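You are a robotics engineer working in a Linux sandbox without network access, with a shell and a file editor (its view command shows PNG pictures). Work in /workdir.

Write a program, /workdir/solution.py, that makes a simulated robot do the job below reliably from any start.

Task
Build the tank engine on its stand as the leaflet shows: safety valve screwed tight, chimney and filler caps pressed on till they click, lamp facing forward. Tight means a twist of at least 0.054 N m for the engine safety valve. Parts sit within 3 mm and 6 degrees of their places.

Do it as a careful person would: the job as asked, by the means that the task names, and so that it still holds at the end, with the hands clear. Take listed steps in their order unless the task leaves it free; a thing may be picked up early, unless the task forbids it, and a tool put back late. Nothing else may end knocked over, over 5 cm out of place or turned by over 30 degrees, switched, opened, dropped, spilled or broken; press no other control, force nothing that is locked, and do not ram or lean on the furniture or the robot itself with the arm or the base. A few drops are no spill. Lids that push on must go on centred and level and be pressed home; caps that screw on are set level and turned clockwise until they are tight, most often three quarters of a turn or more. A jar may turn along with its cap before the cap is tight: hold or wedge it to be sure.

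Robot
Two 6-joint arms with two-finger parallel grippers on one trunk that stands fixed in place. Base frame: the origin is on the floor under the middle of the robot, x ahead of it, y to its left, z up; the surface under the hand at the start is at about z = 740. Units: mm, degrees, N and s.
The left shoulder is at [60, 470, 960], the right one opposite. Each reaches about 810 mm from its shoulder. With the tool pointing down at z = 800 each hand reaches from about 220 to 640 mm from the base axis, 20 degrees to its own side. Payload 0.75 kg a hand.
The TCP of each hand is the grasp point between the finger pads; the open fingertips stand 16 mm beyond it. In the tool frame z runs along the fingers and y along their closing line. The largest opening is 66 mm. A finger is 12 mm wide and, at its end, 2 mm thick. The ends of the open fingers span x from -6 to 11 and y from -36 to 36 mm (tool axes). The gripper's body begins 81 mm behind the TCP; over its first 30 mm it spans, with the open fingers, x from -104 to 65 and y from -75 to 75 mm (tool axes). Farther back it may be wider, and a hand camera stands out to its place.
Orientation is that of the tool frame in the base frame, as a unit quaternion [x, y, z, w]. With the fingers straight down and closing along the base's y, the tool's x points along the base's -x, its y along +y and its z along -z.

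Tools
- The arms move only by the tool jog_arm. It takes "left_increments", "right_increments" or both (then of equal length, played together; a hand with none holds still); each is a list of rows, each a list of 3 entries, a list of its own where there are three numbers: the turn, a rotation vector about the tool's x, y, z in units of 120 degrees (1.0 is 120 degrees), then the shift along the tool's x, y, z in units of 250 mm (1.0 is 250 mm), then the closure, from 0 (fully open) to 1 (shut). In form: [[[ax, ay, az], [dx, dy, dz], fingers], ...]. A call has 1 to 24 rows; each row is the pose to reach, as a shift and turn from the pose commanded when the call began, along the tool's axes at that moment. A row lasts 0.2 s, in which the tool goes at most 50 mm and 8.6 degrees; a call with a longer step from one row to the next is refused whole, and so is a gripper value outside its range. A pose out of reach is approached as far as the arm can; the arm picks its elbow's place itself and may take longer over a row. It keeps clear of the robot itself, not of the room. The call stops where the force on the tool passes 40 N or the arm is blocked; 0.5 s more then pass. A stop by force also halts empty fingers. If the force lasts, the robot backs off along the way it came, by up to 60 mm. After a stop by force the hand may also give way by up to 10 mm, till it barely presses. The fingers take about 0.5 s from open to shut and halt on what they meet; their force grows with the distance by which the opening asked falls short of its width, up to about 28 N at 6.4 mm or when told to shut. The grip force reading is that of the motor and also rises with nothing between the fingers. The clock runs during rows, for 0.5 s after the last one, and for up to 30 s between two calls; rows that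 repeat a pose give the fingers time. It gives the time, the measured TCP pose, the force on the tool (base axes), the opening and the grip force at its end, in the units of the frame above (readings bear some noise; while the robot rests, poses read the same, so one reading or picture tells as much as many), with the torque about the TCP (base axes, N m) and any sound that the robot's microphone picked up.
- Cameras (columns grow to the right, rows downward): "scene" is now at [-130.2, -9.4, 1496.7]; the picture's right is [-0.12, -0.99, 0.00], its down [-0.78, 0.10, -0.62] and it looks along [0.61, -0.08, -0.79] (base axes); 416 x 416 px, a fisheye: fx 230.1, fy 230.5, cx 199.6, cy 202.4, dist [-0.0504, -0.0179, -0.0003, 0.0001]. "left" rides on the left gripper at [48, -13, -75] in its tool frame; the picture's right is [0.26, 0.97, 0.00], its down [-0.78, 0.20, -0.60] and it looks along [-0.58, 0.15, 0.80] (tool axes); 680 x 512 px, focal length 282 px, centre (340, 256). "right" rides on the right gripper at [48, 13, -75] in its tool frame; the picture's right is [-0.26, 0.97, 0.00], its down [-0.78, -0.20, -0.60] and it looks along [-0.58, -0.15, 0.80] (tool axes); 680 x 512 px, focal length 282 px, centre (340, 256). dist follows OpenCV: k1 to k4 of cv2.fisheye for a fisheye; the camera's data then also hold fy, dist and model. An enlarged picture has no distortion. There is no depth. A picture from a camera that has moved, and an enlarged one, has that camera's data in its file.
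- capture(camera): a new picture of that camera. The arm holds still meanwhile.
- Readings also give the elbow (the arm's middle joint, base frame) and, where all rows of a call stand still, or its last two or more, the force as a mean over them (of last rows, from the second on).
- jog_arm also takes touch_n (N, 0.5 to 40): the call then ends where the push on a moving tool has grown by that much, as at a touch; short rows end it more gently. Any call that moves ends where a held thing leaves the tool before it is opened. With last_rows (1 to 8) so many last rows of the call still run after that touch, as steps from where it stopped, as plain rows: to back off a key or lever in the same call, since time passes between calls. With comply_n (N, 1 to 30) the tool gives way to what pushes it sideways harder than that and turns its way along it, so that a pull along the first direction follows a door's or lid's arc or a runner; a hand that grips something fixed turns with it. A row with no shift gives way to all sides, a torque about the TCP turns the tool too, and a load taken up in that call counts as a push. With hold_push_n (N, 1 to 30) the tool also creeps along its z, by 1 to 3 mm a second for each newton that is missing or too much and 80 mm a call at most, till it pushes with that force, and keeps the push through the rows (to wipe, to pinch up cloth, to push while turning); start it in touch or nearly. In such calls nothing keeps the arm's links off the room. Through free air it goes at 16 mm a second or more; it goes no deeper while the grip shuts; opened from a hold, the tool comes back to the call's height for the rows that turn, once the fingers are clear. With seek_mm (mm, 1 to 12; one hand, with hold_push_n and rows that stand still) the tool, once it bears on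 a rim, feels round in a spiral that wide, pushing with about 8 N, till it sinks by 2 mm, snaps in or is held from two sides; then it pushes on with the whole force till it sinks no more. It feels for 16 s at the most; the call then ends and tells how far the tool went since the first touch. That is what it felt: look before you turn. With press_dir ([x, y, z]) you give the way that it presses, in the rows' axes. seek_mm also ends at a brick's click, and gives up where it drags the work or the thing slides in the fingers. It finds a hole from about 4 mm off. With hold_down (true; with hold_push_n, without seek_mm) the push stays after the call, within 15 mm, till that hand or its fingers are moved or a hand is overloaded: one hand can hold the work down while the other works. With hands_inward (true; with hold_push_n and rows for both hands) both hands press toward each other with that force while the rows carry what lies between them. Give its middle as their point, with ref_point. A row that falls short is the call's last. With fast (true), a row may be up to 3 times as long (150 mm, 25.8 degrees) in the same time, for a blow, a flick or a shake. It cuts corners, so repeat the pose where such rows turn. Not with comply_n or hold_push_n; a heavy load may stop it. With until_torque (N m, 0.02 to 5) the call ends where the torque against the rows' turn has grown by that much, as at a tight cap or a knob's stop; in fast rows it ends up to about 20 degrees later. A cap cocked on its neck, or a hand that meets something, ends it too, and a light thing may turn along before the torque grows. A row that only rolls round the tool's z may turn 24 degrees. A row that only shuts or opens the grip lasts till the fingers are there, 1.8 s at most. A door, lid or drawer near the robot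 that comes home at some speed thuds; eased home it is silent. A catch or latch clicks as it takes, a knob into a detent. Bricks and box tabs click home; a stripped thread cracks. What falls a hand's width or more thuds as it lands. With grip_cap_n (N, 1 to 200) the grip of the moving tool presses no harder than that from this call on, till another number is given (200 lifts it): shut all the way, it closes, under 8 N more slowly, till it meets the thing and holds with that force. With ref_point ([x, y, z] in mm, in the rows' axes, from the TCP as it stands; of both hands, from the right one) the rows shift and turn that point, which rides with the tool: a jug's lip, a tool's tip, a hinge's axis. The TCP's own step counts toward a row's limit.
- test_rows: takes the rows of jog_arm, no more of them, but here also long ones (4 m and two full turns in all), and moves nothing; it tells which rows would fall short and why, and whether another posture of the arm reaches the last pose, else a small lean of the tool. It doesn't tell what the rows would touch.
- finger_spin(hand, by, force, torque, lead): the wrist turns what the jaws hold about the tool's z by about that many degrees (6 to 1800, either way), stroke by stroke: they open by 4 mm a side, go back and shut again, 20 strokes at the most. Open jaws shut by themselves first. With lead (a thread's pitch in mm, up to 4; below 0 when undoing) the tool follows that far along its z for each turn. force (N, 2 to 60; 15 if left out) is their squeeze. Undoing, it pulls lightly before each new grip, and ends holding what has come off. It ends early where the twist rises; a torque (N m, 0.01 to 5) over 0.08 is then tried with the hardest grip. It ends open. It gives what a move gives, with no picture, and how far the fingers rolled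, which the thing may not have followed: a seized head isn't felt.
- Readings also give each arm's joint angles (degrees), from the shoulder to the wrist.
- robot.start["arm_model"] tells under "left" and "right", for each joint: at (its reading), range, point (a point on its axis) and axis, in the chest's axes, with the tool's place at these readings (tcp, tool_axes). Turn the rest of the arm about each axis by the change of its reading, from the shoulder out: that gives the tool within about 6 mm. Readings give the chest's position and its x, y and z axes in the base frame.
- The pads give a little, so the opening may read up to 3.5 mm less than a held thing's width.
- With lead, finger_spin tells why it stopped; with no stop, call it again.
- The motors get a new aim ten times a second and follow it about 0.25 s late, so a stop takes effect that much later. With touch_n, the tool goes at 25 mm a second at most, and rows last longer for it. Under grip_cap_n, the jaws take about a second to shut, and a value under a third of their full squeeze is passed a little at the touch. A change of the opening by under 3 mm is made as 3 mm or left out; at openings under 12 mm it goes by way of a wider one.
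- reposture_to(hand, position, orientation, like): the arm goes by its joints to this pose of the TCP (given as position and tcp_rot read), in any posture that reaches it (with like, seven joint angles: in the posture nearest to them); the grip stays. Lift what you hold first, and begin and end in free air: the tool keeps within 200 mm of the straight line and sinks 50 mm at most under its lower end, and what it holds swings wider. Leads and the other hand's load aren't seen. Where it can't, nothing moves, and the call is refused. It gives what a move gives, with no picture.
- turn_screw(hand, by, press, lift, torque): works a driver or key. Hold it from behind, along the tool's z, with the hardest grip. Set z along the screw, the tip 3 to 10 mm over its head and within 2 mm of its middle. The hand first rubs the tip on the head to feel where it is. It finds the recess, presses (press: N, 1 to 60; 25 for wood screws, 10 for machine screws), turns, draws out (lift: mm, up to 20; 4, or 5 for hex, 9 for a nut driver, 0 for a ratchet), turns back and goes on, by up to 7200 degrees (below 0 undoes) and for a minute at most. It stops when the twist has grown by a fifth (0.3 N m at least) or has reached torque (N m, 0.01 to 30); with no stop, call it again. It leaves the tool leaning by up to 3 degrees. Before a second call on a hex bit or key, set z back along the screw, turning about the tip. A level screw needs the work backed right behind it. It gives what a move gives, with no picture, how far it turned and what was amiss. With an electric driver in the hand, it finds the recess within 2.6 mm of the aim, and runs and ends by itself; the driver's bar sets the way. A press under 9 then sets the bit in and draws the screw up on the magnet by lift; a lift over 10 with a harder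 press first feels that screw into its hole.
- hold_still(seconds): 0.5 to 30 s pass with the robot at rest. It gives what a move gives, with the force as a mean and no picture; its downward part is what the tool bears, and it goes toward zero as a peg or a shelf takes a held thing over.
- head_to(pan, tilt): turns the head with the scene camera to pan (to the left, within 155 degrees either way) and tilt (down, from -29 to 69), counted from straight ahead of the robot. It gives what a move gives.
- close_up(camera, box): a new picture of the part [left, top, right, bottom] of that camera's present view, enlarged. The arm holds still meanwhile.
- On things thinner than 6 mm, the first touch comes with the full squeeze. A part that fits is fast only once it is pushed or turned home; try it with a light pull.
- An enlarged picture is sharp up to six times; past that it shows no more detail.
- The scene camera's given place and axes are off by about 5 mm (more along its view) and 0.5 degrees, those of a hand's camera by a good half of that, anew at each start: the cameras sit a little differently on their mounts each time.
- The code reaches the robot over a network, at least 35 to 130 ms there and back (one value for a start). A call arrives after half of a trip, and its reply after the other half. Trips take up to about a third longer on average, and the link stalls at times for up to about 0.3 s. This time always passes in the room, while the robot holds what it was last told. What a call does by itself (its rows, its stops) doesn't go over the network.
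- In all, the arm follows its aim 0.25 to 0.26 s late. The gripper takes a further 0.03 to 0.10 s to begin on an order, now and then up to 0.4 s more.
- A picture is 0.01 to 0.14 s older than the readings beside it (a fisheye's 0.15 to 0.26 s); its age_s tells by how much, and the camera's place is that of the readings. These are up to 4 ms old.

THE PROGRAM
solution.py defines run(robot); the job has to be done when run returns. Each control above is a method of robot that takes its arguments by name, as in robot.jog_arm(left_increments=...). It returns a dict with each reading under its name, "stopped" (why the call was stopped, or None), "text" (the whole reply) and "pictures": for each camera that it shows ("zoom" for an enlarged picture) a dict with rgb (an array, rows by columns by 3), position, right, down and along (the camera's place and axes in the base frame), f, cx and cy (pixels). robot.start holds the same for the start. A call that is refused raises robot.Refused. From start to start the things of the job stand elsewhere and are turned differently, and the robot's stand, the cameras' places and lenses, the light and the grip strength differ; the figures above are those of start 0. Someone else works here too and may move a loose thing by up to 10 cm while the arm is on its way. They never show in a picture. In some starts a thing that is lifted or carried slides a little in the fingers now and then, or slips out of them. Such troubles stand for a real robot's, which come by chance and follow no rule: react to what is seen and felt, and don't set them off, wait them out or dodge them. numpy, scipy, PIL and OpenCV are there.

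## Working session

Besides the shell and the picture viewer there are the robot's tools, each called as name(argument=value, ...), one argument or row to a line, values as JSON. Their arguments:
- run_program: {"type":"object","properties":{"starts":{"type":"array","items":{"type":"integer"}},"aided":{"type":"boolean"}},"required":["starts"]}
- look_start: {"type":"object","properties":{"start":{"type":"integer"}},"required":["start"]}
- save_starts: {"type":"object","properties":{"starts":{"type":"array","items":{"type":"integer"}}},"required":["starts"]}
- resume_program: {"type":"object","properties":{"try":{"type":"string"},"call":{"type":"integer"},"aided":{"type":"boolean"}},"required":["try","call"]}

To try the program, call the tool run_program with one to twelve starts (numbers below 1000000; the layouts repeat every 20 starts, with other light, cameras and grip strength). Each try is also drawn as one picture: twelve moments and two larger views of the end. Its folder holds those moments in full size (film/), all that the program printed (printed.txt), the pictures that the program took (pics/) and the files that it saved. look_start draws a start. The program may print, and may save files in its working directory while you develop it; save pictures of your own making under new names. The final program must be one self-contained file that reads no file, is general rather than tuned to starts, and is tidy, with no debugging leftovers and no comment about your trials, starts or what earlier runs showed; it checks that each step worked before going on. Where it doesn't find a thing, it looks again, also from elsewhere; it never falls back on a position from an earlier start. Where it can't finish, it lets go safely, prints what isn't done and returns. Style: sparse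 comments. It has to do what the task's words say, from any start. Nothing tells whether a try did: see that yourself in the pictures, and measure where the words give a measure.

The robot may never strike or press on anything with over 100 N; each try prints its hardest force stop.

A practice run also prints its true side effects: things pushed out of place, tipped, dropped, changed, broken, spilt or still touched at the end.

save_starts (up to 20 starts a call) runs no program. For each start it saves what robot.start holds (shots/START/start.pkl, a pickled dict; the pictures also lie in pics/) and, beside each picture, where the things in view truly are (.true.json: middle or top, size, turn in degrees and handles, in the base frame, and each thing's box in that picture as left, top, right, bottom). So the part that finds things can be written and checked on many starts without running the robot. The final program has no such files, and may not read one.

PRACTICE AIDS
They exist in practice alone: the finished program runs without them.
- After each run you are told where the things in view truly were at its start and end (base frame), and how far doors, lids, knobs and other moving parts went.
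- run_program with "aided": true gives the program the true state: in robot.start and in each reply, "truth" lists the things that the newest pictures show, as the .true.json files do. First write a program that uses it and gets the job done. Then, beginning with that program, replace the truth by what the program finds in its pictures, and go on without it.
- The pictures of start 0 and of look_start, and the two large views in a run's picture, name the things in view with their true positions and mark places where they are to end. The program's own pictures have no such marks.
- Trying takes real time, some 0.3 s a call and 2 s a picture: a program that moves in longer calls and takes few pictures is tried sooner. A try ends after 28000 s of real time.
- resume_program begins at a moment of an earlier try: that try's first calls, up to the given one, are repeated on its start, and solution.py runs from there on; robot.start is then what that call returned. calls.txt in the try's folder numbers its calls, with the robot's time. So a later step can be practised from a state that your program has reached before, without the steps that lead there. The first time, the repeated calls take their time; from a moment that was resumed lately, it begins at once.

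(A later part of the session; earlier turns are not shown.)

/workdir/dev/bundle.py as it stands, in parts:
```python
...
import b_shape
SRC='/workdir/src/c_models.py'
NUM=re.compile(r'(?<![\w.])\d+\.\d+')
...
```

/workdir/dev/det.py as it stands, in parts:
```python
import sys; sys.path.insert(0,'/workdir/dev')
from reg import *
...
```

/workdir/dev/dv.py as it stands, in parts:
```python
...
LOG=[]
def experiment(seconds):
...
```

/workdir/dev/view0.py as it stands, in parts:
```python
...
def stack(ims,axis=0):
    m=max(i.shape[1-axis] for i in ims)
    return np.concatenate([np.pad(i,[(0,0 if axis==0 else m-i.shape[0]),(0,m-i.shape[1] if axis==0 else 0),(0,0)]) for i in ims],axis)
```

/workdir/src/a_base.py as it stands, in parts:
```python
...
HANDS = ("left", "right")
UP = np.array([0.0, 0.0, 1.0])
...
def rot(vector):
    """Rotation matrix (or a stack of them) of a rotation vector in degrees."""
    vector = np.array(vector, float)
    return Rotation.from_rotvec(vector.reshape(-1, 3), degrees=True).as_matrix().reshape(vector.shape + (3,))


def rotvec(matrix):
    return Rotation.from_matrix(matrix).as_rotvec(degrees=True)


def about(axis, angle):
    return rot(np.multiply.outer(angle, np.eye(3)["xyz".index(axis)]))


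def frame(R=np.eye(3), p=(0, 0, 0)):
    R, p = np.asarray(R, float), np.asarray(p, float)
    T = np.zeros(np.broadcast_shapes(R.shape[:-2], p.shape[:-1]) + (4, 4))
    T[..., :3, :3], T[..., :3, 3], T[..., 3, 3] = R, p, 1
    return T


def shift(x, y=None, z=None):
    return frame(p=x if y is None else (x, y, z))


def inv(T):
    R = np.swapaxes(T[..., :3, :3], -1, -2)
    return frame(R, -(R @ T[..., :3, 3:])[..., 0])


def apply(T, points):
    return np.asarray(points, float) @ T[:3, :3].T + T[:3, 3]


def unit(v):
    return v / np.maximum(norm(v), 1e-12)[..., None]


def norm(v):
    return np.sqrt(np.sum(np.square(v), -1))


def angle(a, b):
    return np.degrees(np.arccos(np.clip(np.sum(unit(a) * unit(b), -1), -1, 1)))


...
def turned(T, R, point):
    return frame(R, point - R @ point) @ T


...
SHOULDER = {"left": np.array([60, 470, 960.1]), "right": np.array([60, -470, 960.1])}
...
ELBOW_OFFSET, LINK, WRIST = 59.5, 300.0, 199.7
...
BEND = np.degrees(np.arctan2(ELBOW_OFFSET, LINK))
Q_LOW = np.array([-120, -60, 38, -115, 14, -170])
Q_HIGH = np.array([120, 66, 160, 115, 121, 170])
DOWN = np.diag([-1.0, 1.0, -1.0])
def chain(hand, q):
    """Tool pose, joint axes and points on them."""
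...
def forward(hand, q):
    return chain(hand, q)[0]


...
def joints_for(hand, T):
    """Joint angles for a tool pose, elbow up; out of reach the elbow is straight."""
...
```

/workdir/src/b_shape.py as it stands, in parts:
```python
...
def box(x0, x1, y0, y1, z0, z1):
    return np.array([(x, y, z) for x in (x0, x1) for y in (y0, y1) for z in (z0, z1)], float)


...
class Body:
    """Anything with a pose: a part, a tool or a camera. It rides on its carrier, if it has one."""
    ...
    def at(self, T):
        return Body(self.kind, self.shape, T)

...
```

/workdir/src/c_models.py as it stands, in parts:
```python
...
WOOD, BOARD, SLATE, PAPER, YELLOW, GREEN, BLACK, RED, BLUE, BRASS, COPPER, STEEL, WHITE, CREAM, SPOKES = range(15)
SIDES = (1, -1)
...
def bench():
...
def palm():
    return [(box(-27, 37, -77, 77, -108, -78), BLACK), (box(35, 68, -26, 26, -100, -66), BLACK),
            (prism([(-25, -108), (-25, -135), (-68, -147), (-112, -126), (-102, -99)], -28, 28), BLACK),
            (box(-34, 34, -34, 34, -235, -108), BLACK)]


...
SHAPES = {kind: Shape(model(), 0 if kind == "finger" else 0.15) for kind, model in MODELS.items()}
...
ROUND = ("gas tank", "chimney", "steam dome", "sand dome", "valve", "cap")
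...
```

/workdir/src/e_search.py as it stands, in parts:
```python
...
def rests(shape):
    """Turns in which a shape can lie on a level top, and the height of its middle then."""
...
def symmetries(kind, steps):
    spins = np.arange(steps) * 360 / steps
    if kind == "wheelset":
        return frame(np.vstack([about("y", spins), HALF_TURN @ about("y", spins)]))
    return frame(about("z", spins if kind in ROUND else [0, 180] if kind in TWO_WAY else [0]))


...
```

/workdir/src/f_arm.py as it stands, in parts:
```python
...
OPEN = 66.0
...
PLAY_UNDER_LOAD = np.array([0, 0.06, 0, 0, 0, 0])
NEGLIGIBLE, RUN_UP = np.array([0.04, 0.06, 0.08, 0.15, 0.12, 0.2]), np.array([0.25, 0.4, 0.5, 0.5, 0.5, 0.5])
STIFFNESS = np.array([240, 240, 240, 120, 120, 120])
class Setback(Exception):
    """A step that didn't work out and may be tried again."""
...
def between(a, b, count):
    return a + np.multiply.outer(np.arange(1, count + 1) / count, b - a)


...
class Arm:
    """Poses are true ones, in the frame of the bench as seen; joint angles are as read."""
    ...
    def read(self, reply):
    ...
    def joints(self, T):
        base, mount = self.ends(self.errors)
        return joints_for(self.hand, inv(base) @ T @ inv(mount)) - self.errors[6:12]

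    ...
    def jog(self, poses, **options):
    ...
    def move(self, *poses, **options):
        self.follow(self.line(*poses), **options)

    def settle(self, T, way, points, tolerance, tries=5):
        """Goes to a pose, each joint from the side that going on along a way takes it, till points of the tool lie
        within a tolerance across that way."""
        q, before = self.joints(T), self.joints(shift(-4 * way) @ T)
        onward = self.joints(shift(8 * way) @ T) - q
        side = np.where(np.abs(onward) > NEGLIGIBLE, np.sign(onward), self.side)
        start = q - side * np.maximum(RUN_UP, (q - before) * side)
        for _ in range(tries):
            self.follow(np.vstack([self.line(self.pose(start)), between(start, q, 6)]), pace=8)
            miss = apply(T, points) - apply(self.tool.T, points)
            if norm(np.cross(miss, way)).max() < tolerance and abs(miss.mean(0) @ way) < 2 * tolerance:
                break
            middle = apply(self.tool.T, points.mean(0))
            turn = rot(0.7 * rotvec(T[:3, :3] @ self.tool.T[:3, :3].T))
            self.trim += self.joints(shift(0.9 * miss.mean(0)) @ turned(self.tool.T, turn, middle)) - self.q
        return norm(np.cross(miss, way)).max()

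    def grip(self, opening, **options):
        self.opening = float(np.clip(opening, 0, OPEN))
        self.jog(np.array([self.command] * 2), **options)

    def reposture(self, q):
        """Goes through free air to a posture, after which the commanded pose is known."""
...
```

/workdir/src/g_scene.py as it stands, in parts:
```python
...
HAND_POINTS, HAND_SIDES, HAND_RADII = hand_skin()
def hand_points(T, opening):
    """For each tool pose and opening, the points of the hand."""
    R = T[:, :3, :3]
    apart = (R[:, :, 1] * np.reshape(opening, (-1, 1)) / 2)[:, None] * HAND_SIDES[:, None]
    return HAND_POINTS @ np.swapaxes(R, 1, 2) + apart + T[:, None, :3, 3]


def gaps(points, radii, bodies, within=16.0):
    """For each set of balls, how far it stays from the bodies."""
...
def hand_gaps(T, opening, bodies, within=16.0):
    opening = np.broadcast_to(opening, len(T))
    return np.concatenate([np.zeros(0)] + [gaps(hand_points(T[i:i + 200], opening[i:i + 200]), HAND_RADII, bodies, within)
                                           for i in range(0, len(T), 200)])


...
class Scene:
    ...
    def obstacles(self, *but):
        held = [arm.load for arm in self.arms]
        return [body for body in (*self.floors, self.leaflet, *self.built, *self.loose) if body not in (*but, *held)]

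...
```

```bash
cd /workdir; cat > solution.py <<'E'
import sys; sys.path.insert(0,'/workdir/dev')
from dv import *
from f_arm import *
@experiment(240)
def run(robot):
    h='right'; a=Arm(robot,h); T=frame(about('x',15)@about('y',-15)@DOWN,[520,-230,930]); q=joints_for(h,T); a.reposture(q)
    for name,f in (('roll',lambda k:T@frame(about('z',.1*k))),('y',lambda k:shift(0,.3*k,0)@T),('pitch',lambda k:T@frame(about('y',.1*k))),('down',lambda k:shift(0,0,-.5*k)@T)):
        log=[]; LOG.append(log); a.jog(np.array([f(-30),f(-60),f(-30),f(-10)]))
        for k in range(20):
            a.jog(np.array([f(k)])); log.append((f(k),a.q))
E
cat > /tmp/p.py <<'E'
import sys; sys.path.insert(0,'/workdir/dev')
from dv import *
for log in pickle.load(open(sys.argv[1],'rb')):
    C=np.array([l[0] for l in log]); q=np.array([l[1] for l in log]); X=forward('right',q); d=q-joints_for('right',C)
    E=np.c_[d,(X-C)[:,:3,3]]; E-=E.mean(0)
    for j in range(9): print('q%d'%(j+1) if j<6 else 'xyz'[j-6]+' ',' '.join('%4d'%v for v in E[:,j]*100))
    print()
E
```

```text
(no output)
```

run_program(
  starts=[1],
  aided=true,
)

```text
start 1: the program ran to its end; ended at 67 s after 85 calls; force stops 0; side effects: none; picture: runs/021_start1/film.png
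truly, at the start (base frame, mm): wheelset middle [514.0, 319.0, 765.0], turned 177.0 degrees; wheelset middle [327.0, 317.0, 765.0], turned -139.0 degrees; engine chassis middle [400.0, -78.0, 770.0], turned -94.0 degrees; side tank middle [460.0, 195.0, 767.0], turned -90.0 degrees; side tank middle [387.0, 158.0, 767.0], turned -102.0 degrees; smokebox middle [678.0, 195.0, 775.0], turned 42.0 degrees; engine boiler middle [590.0, 220.0, 782.0], turned -94.0 degrees; gas tank middle [563.0, -382.0, 773.0], turned -79.0 degrees; engine cab middle [774.0, -395.0, 782.0], turned -29.0 degrees; coal bunker middle [373.0, -277.0, 767.0], turned 178.0 degrees; cab roof middle [388.0, -466.0, 760.0], turned 56.0 degrees; steam dome middle [513.0, -330.0, 762.0], turned 101.0 degrees; sand dome middle [477.0, -417.0, 760.0], turned 172.0 degrees; footplate toolbox middle [376.0, -362.0, 758.0], turned -162.0 degrees; engine safety valve middle [654.0, 124.0, 748.0], turned 3.0 degrees; engine chimney middle [626.0, -334.0, 759.0], turned 116.0 degrees
truly, at the end (base frame, mm): wheelset middle [514.0, 319.0, 765.0], turned 177.0 degrees; wheelset middle [327.0, 317.0, 765.0], turned -139.0 degrees; engine chassis middle [400.0, -78.0, 770.0], turned -94.0 degrees; side tank middle [460.0, 195.0, 767.0], turned -90.0 degrees; side tank middle [387.0, 158.0, 767.0], turned -102.0 degrees; smokebox middle [678.0, 195.0, 775.0], turned 42.0 degrees; engine boiler middle [590.0, 220.0, 782.0], turned -94.0 degrees; gas tank middle [563.0, -382.0, 773.0], turned -79.0 degrees; engine cab middle [774.0, -395.0, 782.0], turned -29.0 degrees; coal bunker middle [373.0, -277.0, 767.0], turned 178.0 degrees; cab roof middle [388.0, -466.0, 760.0], turned 56.0 degrees; steam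 dome middle [513.0, -330.0, 762.0], turned 101.0 degrees; head lamp middle [588.0, -247.0, 761.0], turned 178.0 degrees; engine safety valve middle [654.0, 124.0, 748.0], turned 3.0 degrees; engine chimney middle [626.0, -334.0, 759.0], turned 116.0 degrees; filler cap middle [606.0, -297.0, 755.0], turned 80.0 degrees
```

```bash
cd /workdir; python3 /tmp/p.py runs/021_start1/log.pkl; python3 -c "
import cv2
im=cv2.imread('runs/020_start1/looks.png'); cv2.imwrite('v/a.png',im[:512,:1360])"
```

```text
q1   -1    0    0    0    0    0    0    0    0    0   -1   -1   -1    0    0    1    0    0    1    1
q2  -10   -9   -5   -4   -6   -6   -4   -3   -4   -3   -1    3    3    4    5    5    8    8    9   10
q3   12   10    2    1    2    2    1    1    5    5    3   -5   -5   -4   -4   -5   -7   -5   -5   -6
q4  -16  -18  -19  -18   18   18   18   18   19   19   20    0    0   -8   -8   -7   -7  -10   -9   -9
q5   -2   -3    4    2    4    4    2    2   -1   -1   -1    6    6   -2   -3   -3    3   -5   -6   -4
q6   19   18    8   -1   -3  -13  -23  -33  -41  -51  -61   37   27   18    8   -1   38   27   17    7
x   -23  -13   -3    6  -43  -43  -33  -33  -32  -32  -23    6    6   36   36   36   25   46   46   36
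y   -76  -66  -56  -46   43   43   43   43   33   33   33   -6   -6   -6   -6    3   -6   -6    3    3
z    11   21   21   21   41   41   31   21   20   10    0   -8   -8   -8  -18  -18  -38  -38  -47  -58

q1    0   -2   -1    0    3    0    0    0   -2   -1   -3    0   -2   -5    2    0    7    5    1    0
q2   11    8   11    9    5    4    2    0    2    0    0    0    0   -1   -5   -7   -9   -9  -11  -13
q3   14   16   13   14   14   12   11    7    1   -8  -10  -11  -12  -10   -7   -6   -7  -12  -10   -7
q4    1    1    0   -3   -3    0    1    0    1   -1   -1   -1    0    2    3    3   -4   -3    0    1
q5    6    3    3    1    0    0   -3   -2    3    0    1    0    1    0   -1   -3   -1   -2   -3   -4
q6    2   -4    0   -1    3    1   -5    0   -4    3   -3    2   -2   -6    0   -4   10    6    4   -2
x   -98  -88  -78  -78  -79  -58  -39  -29   -9   50   60   50   61   70   30   40   20   51   60   60
y   -43  -53  -42  -43  -13  -33  -23  -13  -23    5  -13   26    6  -13   46   26   66   66   46   26
z  -201 -180 -190 -180 -130 -110  -80  -50  -30   49   60   59   69   79   99  109  129  159  169  169

q1   -5   -4   -3    0    0    1    2    3    4   -2   -1    0    2    3    4    0    0   -3   -2   -1
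q2   17   11    3    8    3    2   -1   -3   -8   12    8    4    0   -4   -6  -10  -13   -3   -6  -11
q3   34   21   -4  -27  -19  -13   -5    0    5  -22  -18  -10   -2    6   11   14   18   -3    3   11
q4   22    7    2    0   -6  -11   -8  -11  -16    8    4   -2   -7  -12  -15    9    4    8   12    9
q5  -23  -17   11   28   14    0   -4  -13  -25   39   29   15    0  -13  -23   -3  -15    7    3  -10
q6  -23  -19  -13   -8   -3    3    6   10   14    7   14   16   20   24   31  -25  -21  -15  -12   -8
x   -95  -45   -5   34   44   64   34   44   54  -25  -15   -4    4   14   25  -55  -35    3  -25  -15
y   -44  -43  -23   16   16   16   16   15   15    5    5    6    6   -3   -3   -4   -4   -4    6    5
z  -330 -210  -11   58   68   59   49   49   58  -10    0    8    8    8    8   18   29   49   38   48

q1   -6    0   -2    0    0    0   -1   -1    0    0    1    0    0    0    1    0    1    1    4    5
q2   29   23   21   17   15   12    7    5    2    0   -4   -6   -8  -11  -12  -13  -16  -17  -20  -22
q3   -7   19   15   16   13    9    9    6    3    0    2    0   -4   -4   -9  -12  -13  -18  -12  -13
q4   -3   -1    7    5    5    4    3    2    0    0    0   -1   -4   -4   -6    0    0   -1   -1   -3
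q5   11  -10    0  -15  -18   -8   -2    5   -4    4   -9   -1    7    8    2    9    0    7    4    9
q6    6    0  -10   -6   -4   -3   -1    0    1    2   -3   -1    0    1    0    0    2    3    5    7
x    14  -65  -75  -35  -15  -25  -35  -45   -5  -15   14   14    4    4   44   34   64   64   34   23
y   -66  -46  -36  -16   -6   -6  -26  -26   -6   -6   13   -6   -6   -5   13   23   44   44   63   63
z  -238 -318 -278 -238 -197 -158 -118  -88  -38   -7   31   62   92  122  161  191  231  262  252  272
```

View /workdir/v/a.png

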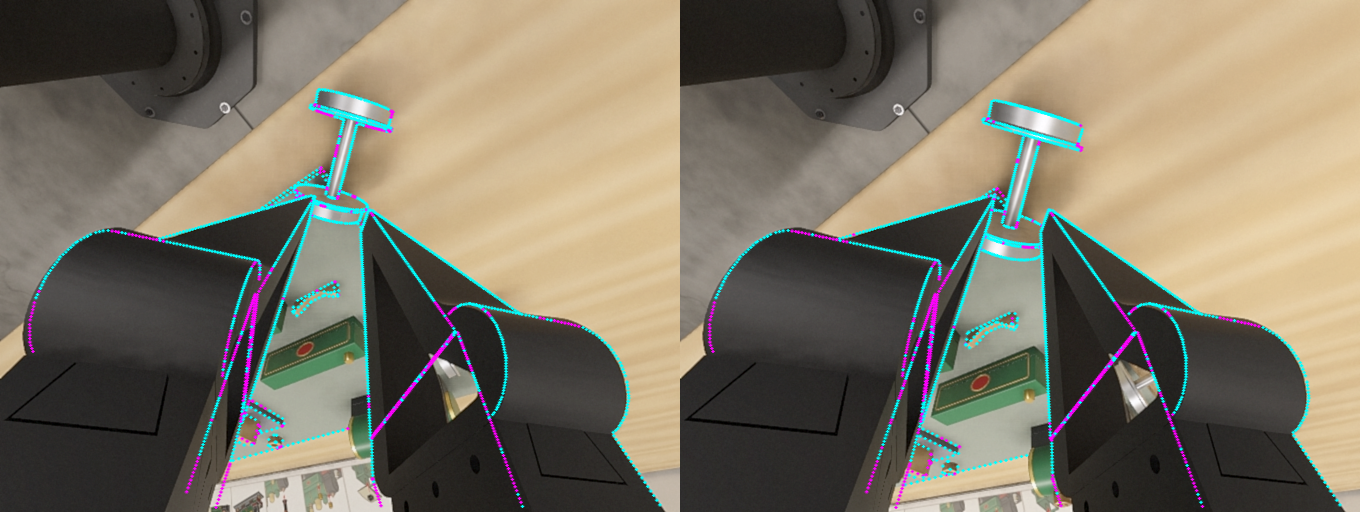

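```bash
cd /workdir; cat > /tmp/t.py <<'E'
import sys; sys.path.insert(0,'/workdir/dev')
from dv import *
import itertools
LL=pickle.load(open('runs/021_start1/log.pkl','rb'))
np.set_printoptions(precision=4)
for log in (LL[0],LL[2]):
    C=np.array([l[0] for l in log]); X=forward('right',np.array([l[1] for l in log]))
    d=rotvec(X[1:,:3,:3]@np.swapaxes(X[:-1,:3,:3],1,2))
    for k in range(1,20):
        if norm(d[k-1])>.13: print(k,'world',d[k-1].round(2),'tool',(d[k-1]@X[k,:3,:3]).round(2),'quat',Rotation.from_matrix(C[k,:3,:3]).as_quat(),'x',C[k,:3,0],'y',C[k,:3,1],'z',C[k,:3,2])
    print()
# candidates on all data
sets=[]
for (h,T),log in zip((('right',frame(about('y',-15)@DOWN,[560,-330,930])),('left',frame(about('x',-25)@about('y',-25)@DOWN,[520,130,930]))),pickle.load(open('runs/019_start0/log.pkl','rb'))):
    q=joints_for(h,T); sets.append((h,forward(h,np.array([l[0] for l in log[:32]])+q),np.array([l[1] for l in log[:32]])+q))
for log in (LL[0],LL[2]): sets.append(('right',np.array([l[0] for l in log]),np.array([l[1] for l in log])))
def score(Q):
    out=[]
    for h,Tc,X in sets:
        Cq=joints_for(h,frame(Q(Tc[:,:3,:3]),Tc[:,:3,3])); e=[]
        for j,f in ((0,.1),(3,.06),(4,.15),(5,.08)):
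            x=Cq[0,j]; P=[]
            for c in Cq[:,j]: x=min(max(x,c-f),c+f); P.append(x)
            e.append(np.std((P-X[:,j])[2:]))
        out.append(norm(np.array(e)))
    return np.array(out)
def two(a,b,n):
    def Q(R):
        u=unit(R[:,:,a].round(n)); v=R[:,:,b].round(n); v=unit(v-u*np.sum(u*v,1)[:,None]); M=np.zeros_like(R); M[:,:,a]=u; M[:,:,b]=v
        c=3-a-b; M[:,:,c]=np.cross(M[:,:,(c+1)%3],M[:,:,(c+2)%3]); return M
    return Q
def svd(R): U,_,V=np.linalg.svd(R.round(2)); return U@V
Qs={'none':lambda R:R,'svd':svd}
for a,b in itertools.permutations(range(3),2): Qs['two%d%d'%(a,b)]=two(a,b,2)
for seq in ('xyz','XYZ','zyx','zxy','yxz','xzy','yzx','zyz','zxz','ZYZ'):
    for st in (.5,.573,1):
        Qs[seq+str(st)]=(lambda seq,st:lambda R:Rotation.from_euler(seq,np.round(Rotation.from_matrix(R).as_euler(seq,degrees=True)/st)*st,degrees=True).as_matrix())(seq,st)
for k,v in sorted(((k,score(Q)) for k,Q in Qs.items()),key=lambda t:t[1].sum())[:6]: print(k,v)
E
python3 /tmp/t.py
```

```text
4 world [ 0.33  0.18 -0.21] tool [-0.26  0.12  0.32] quat [0.0205 0.9829 0.1299 0.129 ] x [-0.9659  0.0737 -0.2482] y [0.0067 0.9654 0.2606] z [ 0.2588  0.25   -0.933 ]
11 world [ 0.08  0.23 -0.94] tool [ 0.16 -0.01  0.96] quat [0.0265 0.9828 0.1306 0.1282] x [-0.9657  0.0855 -0.245 ] y [0.0185 0.9645 0.2636] z [ 0.2588  0.25   -0.933 ]
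16 world [ 0.1   0.19 -0.46] tool [0.03 0.07 0.51] quat [0.0308 0.9826 0.1312 0.1276] x [-0.9655  0.0939 -0.2427] y [0.027  0.9637 0.2657] z [ 0.2588  0.25   -0.933 ]

9 world [-0.01  0.7   0.03] tool [0.05 0.68 0.14] quat [0.016  0.9839 0.1295 0.1217] x [-0.9699  0.0631 -0.2353] y [0.     0.9659 0.2588] z [ 0.2436  0.251  -0.9368]
15 world [0.02 0.23 0.46] tool [-0.11  0.34 -0.37] quat [0.0153 0.9846 0.1296 0.1165] x [-0.9724  0.0604 -0.2255] y [0.     0.9659 0.2588] z [ 0.2334  0.2517 -0.9392]
17 world [ 0.02  0.22 -0.05] tool [0.  0.2 0.1] quat [0.0151 0.9848 0.1296 0.1148] x [-0.9732  0.0595 -0.2222] y [0.     0.9659 0.2588] z [ 0.23    0.2519 -0.94  ]
18 world [ 0.03  0.13 -0.01] tool [-0.02  0.12  0.05] quat [0.015  0.9849 0.1297 0.114 ] x [-0.9736  0.0591 -0.2206] y [0.     0.9659 0.2588] z [ 0.2284  0.252  -0.9404]

none [0.2655 0.34   0.3264 0.2603]
svd [0.3976 0.4278 0.4156 0.2924]
XYZ0.573 [0.3994 0.5681 0.3429 0.3331]
zyx0.573 [0.3994 0.5681 0.3429 0.3331]
two21 [0.4435 0.5999 0.3679 0.2755]
two20 [0.463  0.6225 0.2794 0.3225]
```

```bash
cd /workdir
python3 - <<'E'
p='src/f_arm.py'; s=open(p).read()
a=s.index("    def settle("); b=s.index("    def grip(")
s=s[:a]+'''    def creep(self, T, point, pace=5.0, beyond=0):
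        """Shifts the tool, without turning, till a point of it is where a pose has it; small turns come in jumps."""
        step = apply(T, point) - apply(self.tool.T, point) + beyond
        count = int(min(norm(step) / pace, 20)) + 1
        self.jog(frame(p=np.vstack([between(np.zeros(3), step, count), step])) @ self.command)
        self.intent = self.q

    def settle(self, T, way, points, tolerance, tries=3):
        """Goes to a pose till points of the tool lie within a tolerance across a way, along which it can then go on
        without any joint turning back."""
        q, point = self.joints(T), points.mean(0)
        onward = self.joints(shift(7 * way) @ T) - q
        side = np.where(np.abs(onward) > 0.02, np.sign(onward), self.side)[:3]
        onward = np.r_[onward[:3] + side * RUN_UP, 0, 0, 0]
        run_up = chain(self.hand, q)[2][3] - chain(self.hand, q - onward)[2][3]
        for _ in range(tries):
            self.move(shift(-1.5 * run_up) @ T, shift(-0.6 * run_up) @ T, pace=10)
            turn = rotvec(T[:3, :3] @ self.tool.T[:3, :3].T)
            self.creep(T, point)
            miss = apply(T, points) - apply(self.tool.T, points)
            if norm(np.cross(miss, way)).max() < tolerance:
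                break
            self.trim += self.joints(turned(T, rot(0.7 * turn), apply(T, point))) - q
        return norm(np.cross(miss, way)).max()

'''+s[b:]
s=s.replace("np.array([0.25, 0.4, 0.5, 0.5, 0.5, 0.5])","np.array([0.22, 0.15, 0.5])")
open(p,'w').write(s)
p='src/c_models.py'; s=open(p).read()
s=s.replace("box(-27, 37, -77, 77, -108, -78), BLACK), (box(35, 68, -26, 26, -100, -66), BLACK)","box(-27, 37, -77.5, 77.5, -108, -77), BLACK), (box(35, 72, -30, 30, -100, -63.5), BLACK)")
s=s.replace("(-112, -126), (-102, -99)]","(-108, -128), (-98, -102)]")
s=s.replace("Q_LOW","Q_LOW")
open(p,'w').write(s)
p='src/a_base.py'; s=open(p).read()
s=s.replace("[-120, -60, 38, -115, 14, -170]","[-120, -60, 30, -150, 14, -170]").replace("[120, 66, 160, 115, 121, 170]","[120, 66, 155, 150, 121, 170]")
open(p,'w').write(s)
E
python3 - <<'E'
import pickle
s=pickle.load(open('/workdir/shots/0/start.pkl','rb'))
for j in s['arm_model']['right']['joints'] if 'joints' in s['arm_model']['right'] else [s['arm_model']['right']]: print(j)
E
cat > src/h_plan.py <<'E'
from g_scene import *


# ---------------------------------------------------------------- ways to hold a part

TIP = np.array([2.8, 0, 17.0])
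Grasps = namedtuple("Grasps", "tool width cost")


def level_axis(degrees):
    return about("z", degrees)[:, 1]


def rolled_axis(degrees):
    return about("x", degrees)[:, 1]


def pinches(kind):
    """Where a part can be pinched: the middle, the closing line, the width there and a cost."""
    X, Y, Z = np.eye(3)
    turns, rolls = range(0, 180, 15), (0, -12, 12, -24, 24, -36, 36, -48, 48)
    return {
        "wheelset": [((0, 0, 0), X, 7, 0)],
        "chassis": [((x, s * 31, -1.5), Y, 30, 0) for x in (-12, 4, 20) for s in SIDES],
        "toolbox": [((0, 0, 9), Y, 15.5, 0), ((0, 0, 9), X, 30.5, 0.3), ((0, 0, 9), Z, 17.6, 1)],
        "tank": [((x, 0, 19), Y, 21, abs(x) / 25) for x in (-42, -28, -14, 0, 14, 28, 42)]
                + [((40, 0, 32.5), level_axis(a), 7.7, 8) for a in (45, 90, 135)] + [((0, 0, 14.5), Z, 29, 2)],
        "lamp": [((0, 0, 12.5), level_axis(a), 14, 0) for a in range(-45, 46, 15)],
        "smokebox": [((0, 0, 36), rolled_axis(a), 48, abs(a) / 30) for a in rolls]
                    + [((2, y, z), X, 39.5, 1) for y, z in ((0, 51), (11, 36), (-11, 36))]
                    + [((0, 0, 65.5), level_axis(a), 9.6, 3) for a in turns],
        "boiler": [((x, 0, 36), rolled_axis(a), 42, abs(x) / 20 + abs(a) / 30) for x in (-35, -5, 8, 36) for a in rolls]
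                  + [((3, 0, 62), level_axis(a), 13, 3) for a in turns] + [((-33, 0, 61.5), level_axis(a), 16, 5) for a in turns],
        "valve": [((0, 0, 14), Y, 16, 0)],
        "sand dome": [((0, 0, 9), Y, 20.8, 0)],
        "steam dome": [((0, 0, 11), Y, 24.9, 0)],
        "bunker": [((0, y, 25), X, 18.5, abs(y) / 25) for y in (-16, 0, 16)] + [((0, 0, 22), Y, 60, 1.5)],
        "gas tank": [((0, 0, z), Y, 25.5, abs(z - 26) / 25) for z in (18, 26, 33)],
        "cab": [((0, y, z), X, 45, abs(y) / 25) for y, z in ((0, 74), (0, 58), (-9, 74), (9, 74), (-30, 45), (30, 45))]
               + [((x, s * 42.75, 79), Y, 2.5, 4) for x in (-9, 0, 9) for s in SIDES]
               + [((s * 21.25, 0, 77), X, 2.5, 3) for s in SIDES],
        "roof": [((0, 0, 20), X, 17.8, 0), ((0, 0, 20), Y, 17.8, 0.3)] + [((0, y, 10), X, 53, 1 + abs(y) / 25) for y in (-20, 0, 20)],
        "cap": [((0, 0, 6.5), Y, 15, 0)],
        "chimney": [((0, 0, z), Y, 15.5, abs(z - 26) / 20) for z in (16, 24, 31)] + [((0, 0, 44), Y, 21.6, 2)],
    }[kind]


@cache
def grasps(kind):
    """Poses of the tool in a part's frame at which the pads, and nothing else, meet the part."""
    part, found = Body(kind, SHAPES[kind], np.eye(4)), []
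    for middle, axis, width, cost in pinches(kind):
        x = unit(np.cross(axis, UP if abs(axis[2]) < 0.9 else [1, 0, 0]))
        flips = [axis] if kind in ROUND else [axis, -axis]
        leans = [0] if kind == "wheelset" else np.arange(-180, 180, 7.5)
        for y in flips:
            z = rot(np.multiply.outer(leans, axis)) @ np.cross(x, -axis)
            R = np.stack([np.cross(y, z), np.broadcast_to(y, z.shape), z], -1)
            for bite in (5.5, 3) if kind in ("cap", "boiler", "roof", "valve", "chimney", "lamp", "smokebox", "tank") else (5.5,):
                T = frame(R, middle + bite * z - R @ TIP)
                T = T[hand_gaps(T, width + 2.4, [part], 3.0) > -0.6] if width < 63 else T
                T = T[pad_gaps(T, width, part) > -0.7]
                found += [(pose, width, cost + 0.6 * (bite < 5)) for pose in T]
    return Grasps(*map(np.array, zip(*found)))


def pad_gaps(T, width, part):
    points = hand_points(T, width)[:, HAND_POINTS[:, 2] > -12]
    return gaps(points, np.zeros(points.shape[1]), [part], 3.0)


# ---------------------------------------------------------------- plans to bring a part to its place

Leg = namedtuple("Leg", "arm grasp width source target final")
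PICK_SPARE, DROP_SPARE = 12, 7


def strain(arm, T, rise):
    """How awkward tool poses are for an arm, also when raised; infinite where it can't take them."""
    cost = 0
    for q in (arm.joints(T), arm.joints(shift(0, 0, rise) @ T)):
        room = np.minimum(q - Q_LOW, Q_HIGH - q)
        cost = cost + np.where(room.min(-1) > 0, np.sum(np.maximum(1 - room / [5, 10, 16, 15, 12, 10], 0) ** 2, -1), np.inf)
    wrist = (T[..., :3, 3] - WRIST * T[..., :3, 2] - SHOULDER[arm.hand])[..., :2]
    return np.where(norm(wrist) > 200, cost + (angle(T[..., :3, 2], -UP) / 45) ** 2, np.inf)


def crowding(gap):
    return np.where(gap > 0.6, 3 * np.maximum(1 - gap / 4, 0) ** 2 + 0.5 * np.maximum(1 - gap / 12, 0), np.inf)


def stances(kind):
    """Poses, on a top at height 0, in which a part may be put down on its way."""
    turns, heights = rests(SHAPES[kind])
    if kind == "wheelset":
        return [shift(0, 0, 21)]
    poses = [] if kind == "valve" else [np.eye(4)]
    for down in np.eye(3)[:1] if kind in ROUND else np.vstack([np.eye(3)[:2], -np.eye(3)[:2]]):
        k = np.argmin(turns[:, 2] @ down)
        if angle(-turns[k, 2], down) < 14 and kind not in ("chassis", "roof"):
            poses.append(frame(turns[k], heights[k] * UP - turns[k] @ SHAPES[kind].middle))
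    return poses


class Planner:
    """Finds the cheapest chain of picks and put-downs, by either arm, that ends at a part's place."""

    def __init__(self, scene, part, goal, rise):
        self.scene, self.part, self.grasps = scene, part, grasps(part.kind)
        self.twins = symmetries(part.kind, 48 if part.kind == "wheelset" else 24)
        self.obstacles = scene.obstacles(part)
        self.goal, self.rise = goal, rise

    def holds(self, pose, spare, rise, obstacles, held=None):
        """For each arm and grasp: the least cost of it on a part at a pose, and the twin of that pose that gives it."""
        tool, width, _ = held or self.grasps
        poses = pose @ self.twins
        T = poses[None] @ tool[:, None]
        steep = T[..., 2, 2] < -0.45
        cost = np.full((2,) + steep.shape, np.inf)
        for k, arm in enumerate(self.scene.arms):
            cost[k, steep] = strain(arm, T[steep], rise)
        able = np.isfinite(cost).any(0)
        cost[:, able] += crowding(hand_gaps(T[able], np.minimum(width + spare, OPEN)[np.nonzero(able)[0]], obstacles, 12.0))
        return cost.min(2), poses[cost.argmin(2)]

    def spots(self, count=7):
        """Level places with room all round, spread over what the arms reach."""
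        scene, radius = self.scene, self.part.shape.radius
        x, y = np.meshgrid(np.arange(-560, 561, 20.0), np.arange(-100, 241, 15.0))
        inside = np.minimum(380 - np.abs(x), 155 - np.abs(y - 45)).ravel()
        places = apply(scene.bench.T, np.c_[x.ravel(), y.ravel(), np.where(inside > 0, 0, -9)])
        reach = np.min([norm(places[:, :2] - SHOULDER[hand][:2]) for hand in HANDS], 0)
        places = places[(np.abs(inside) > 0.8 * radius + 10) & (y.ravel() < 225 - 0.6 * radius) & (reach < 590) & (reach > 300)]
        probes = places[:, None] + np.array([[0, 0, 6], [0, 0, 40]])
        room = gaps(probes, np.zeros(2), [body for body in self.obstacles if body.kind not in ("table", "board")], radius + 90) - radius
        worth, chosen = np.where(room > 12, np.minimum(room, 70), -np.inf), []
        far = np.max([norm(places[:, :2] - SHOULDER[hand][:2]) for hand in HANDS], 0)
        for nth in range(count):
            k = np.argmax(worth - (0.5 * np.maximum(far - 560, 0) if nth < 3 else 0))
            if np.isfinite(worth[k]):
                chosen.append(places[k])
                worth[norm(places - places[k]) < (50 if nth < 2 else 110)] = -np.inf
        return chosen

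    def stages(self):
        """Poses for putting the part down, with the cost of each arm and grasp there, heeding only the top below."""
        tool, width, _ = self.grasps
        floor, spots = Body("board", SHAPES["board"], np.eye(4)), self.spots()
        yaws = frame(about("z", np.arange(0, 360, 20)))
        for stance in stances(self.part.kind):
            local = (stance @ self.twins)[None] @ tool[:, None]
            cost = np.full(local.shape[:2], np.inf)
            steep = local[..., 2, 2] < -0.6
            if (stance @ self.twins[1 % len(self.twins)])[2, 2] > 0.99 and self.part.kind in ROUND:
                steep[:, 1:] = False
            cost[steep] = crowding(hand_gaps(local[steep], np.minimum(width + PICK_SPARE, OPEN)[np.nonzero(steep)[0]], [floor], 12.0))
            g, s = np.nonzero(np.isfinite(cost))
            for spot in spots if len(g) else ():
                poses = shift(spot) @ yaws
                T = poses[:, None] @ local[g, s][None]
                costs = np.full((len(yaws), 2, len(tool)), np.inf)
                for k, arm in enumerate(self.scene.arms):
                    np.minimum.at(costs[:, k].T, g, (strain(arm, T, 20) + cost[g, s]).T)
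                if stance[2, 2] > 0.99 and self.part.kind in ROUND:
                    yield shift(spot) @ stance, costs.min(0)
                else:
                    yield from zip(poses @ stance, costs)

    def first_leg(self, shunned=(), arm=None):
        """What to do next with the part: lying free, or held by the given arm."""
        scene, part = self.scene, self.part
        last, _ = ends = self.holds(self.goal, DROP_SPARE, self.rise, self.obstacles)
        if arm:
            held = Grasps(inv(part.local)[None], np.array([arm.width]), np.zeros(1))
            first, sources = np.where(np.array(scene.arms)[:, None] == arm, 0, np.inf), np.array([[part.T]] * 2)
            ends = self.holds(self.goal, DROP_SPARE, self.rise, self.obstacles, held)
        else:
            held, (first, sources) = self.grasps, self.holds(part.T, PICK_SPARE, 20, self.obstacles)
            first = first + held.cost
            for k, T in shunned:
                first[k] += 6 * (np.sum((sources[k] @ held.tool)[:, :3, :3] * T[:3, :3], (1, 2)) > 2.9)

        def leg(total, targets, final):
            k, g = np.unravel_index(total.argmin(), total.shape)
            return total[k, g], Leg(scene.arms[k], held.tool[g], held.width[g], sources[k, g], targets[k, g], final)

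        best = leg(first + ends[0], ends[1], True)
        if best[0] > (30 if arm else 7) and np.isfinite(first).any():
            poses, costs = map(list, zip(*self.stages(), (None, last + np.inf)))
            costs, checked = np.array(costs), {}
            for _ in range(30):
                onward, chain_of = last, []
                for _ in range(3):
                    rest = (costs + self.grasps.cost + onward).min((1, 2)) + 4
                    onward = np.minimum(last, (costs + rest[:, None, None]).min(0))
                    chain_of.append(rest)
                entry = np.zeros(len(rest)) if arm else (costs + first).min((1, 2))
                if arm:
                    near = np.argmax(np.einsum("ij,gij->g", held.tool[0, :3, :3], self.grasps.tool[:, :3, :3])) if len(self.twins) < 3 else None
                    entry = np.array([checked[i][0].min() if i in checked else 0 for i in range(len(rest))])
                i = int(np.argmin(entry + rest))
                if not entry[i] + rest[i] < best[0]:
                    break
                if i in checked:
                    best = (entry[i] + rest[i], leg(checked[i][0], checked[i][1], False)[1])
                    break
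                costs[i], targets = self.holds(poses[i], PICK_SPARE, 20, self.obstacles)
                into = self.holds(poses[i], PICK_SPARE, 20, self.obstacles, held) if arm else (costs[i], targets)
                checked[i] = first + into[0], into[1]
        if not np.isfinite(best[0]):
            raise Setback(f"no way to bring the {part.kind} to its place")
        return best
E
```

```text
{'at': [19.56, 15.19, 0.0, 83.75, -0.04, 81.66, 19.41], 'range': [[-175.0, 175.0], [-104.0, 70.0], [0.0, 0.0], [2.0, 178.0], [-175.0, 175.0], [-105.0, 126.0], [-175.0, 175.0]], 'point': [[60.0, -470.0, -48.1], [60.0, -470.0, 0.0], [60.0, -470.0, 0.0], [188.2, -424.5, 273.9], [374.4, -358.3, 242.9], [467.5, -325.2, 227.3], [466.5, -325.7, 122.6]], 'axis': [[0.0, 0.0, 1.0], [-0.3348, 0.9423, 0.0], [0.0, 0.0, 0.0], [-0.3348, 0.9423, 0.0], [0.9309, 0.3307, -0.1553], [-0.3349, 0.9423, -0.0007], [-0.0095, -0.0042, -0.9999]], 'slides': [False, False, False, False, False, False, False], 'tcp': [465.6, -326.1, 27.6], 'tool_axes': [[-1.0, -0.0018, 0.0087], [-0.0019, 1.0, -0.0041], [-0.0087, -0.0042, -1.0]]}
```

```bash
cd /workdir; ls; ls src dev; wc -l src/*.py
```

```text
dev
pics
runs
shots
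solution.py
src
start0
v
dev:
__pycache__
b8.py
bundle.py
colour.py
colours.pkl
det.py
dv.py
exp.py
fing.py
fric.py
gmm.py
init8.py
init8b.py
kin0.py
reg
reg.py
setnum.py
sfm.py
sheet.py
state8.pkl
view0.py

src:
__pycache__
a_base.py
b_shape.py
c_models.py
d_vision.py
e_search.py
f_arm.py
g_scene.py
h_plan.py
  138 src/a_base.py
  152 src/b_shape.py
  192 src/c_models.py
  274 src/d_vision.py
  313 src/e_search.py
  202 src/f_arm.py
  241 src/g_scene.py
  213 src/h_plan.py
 1725 total
```

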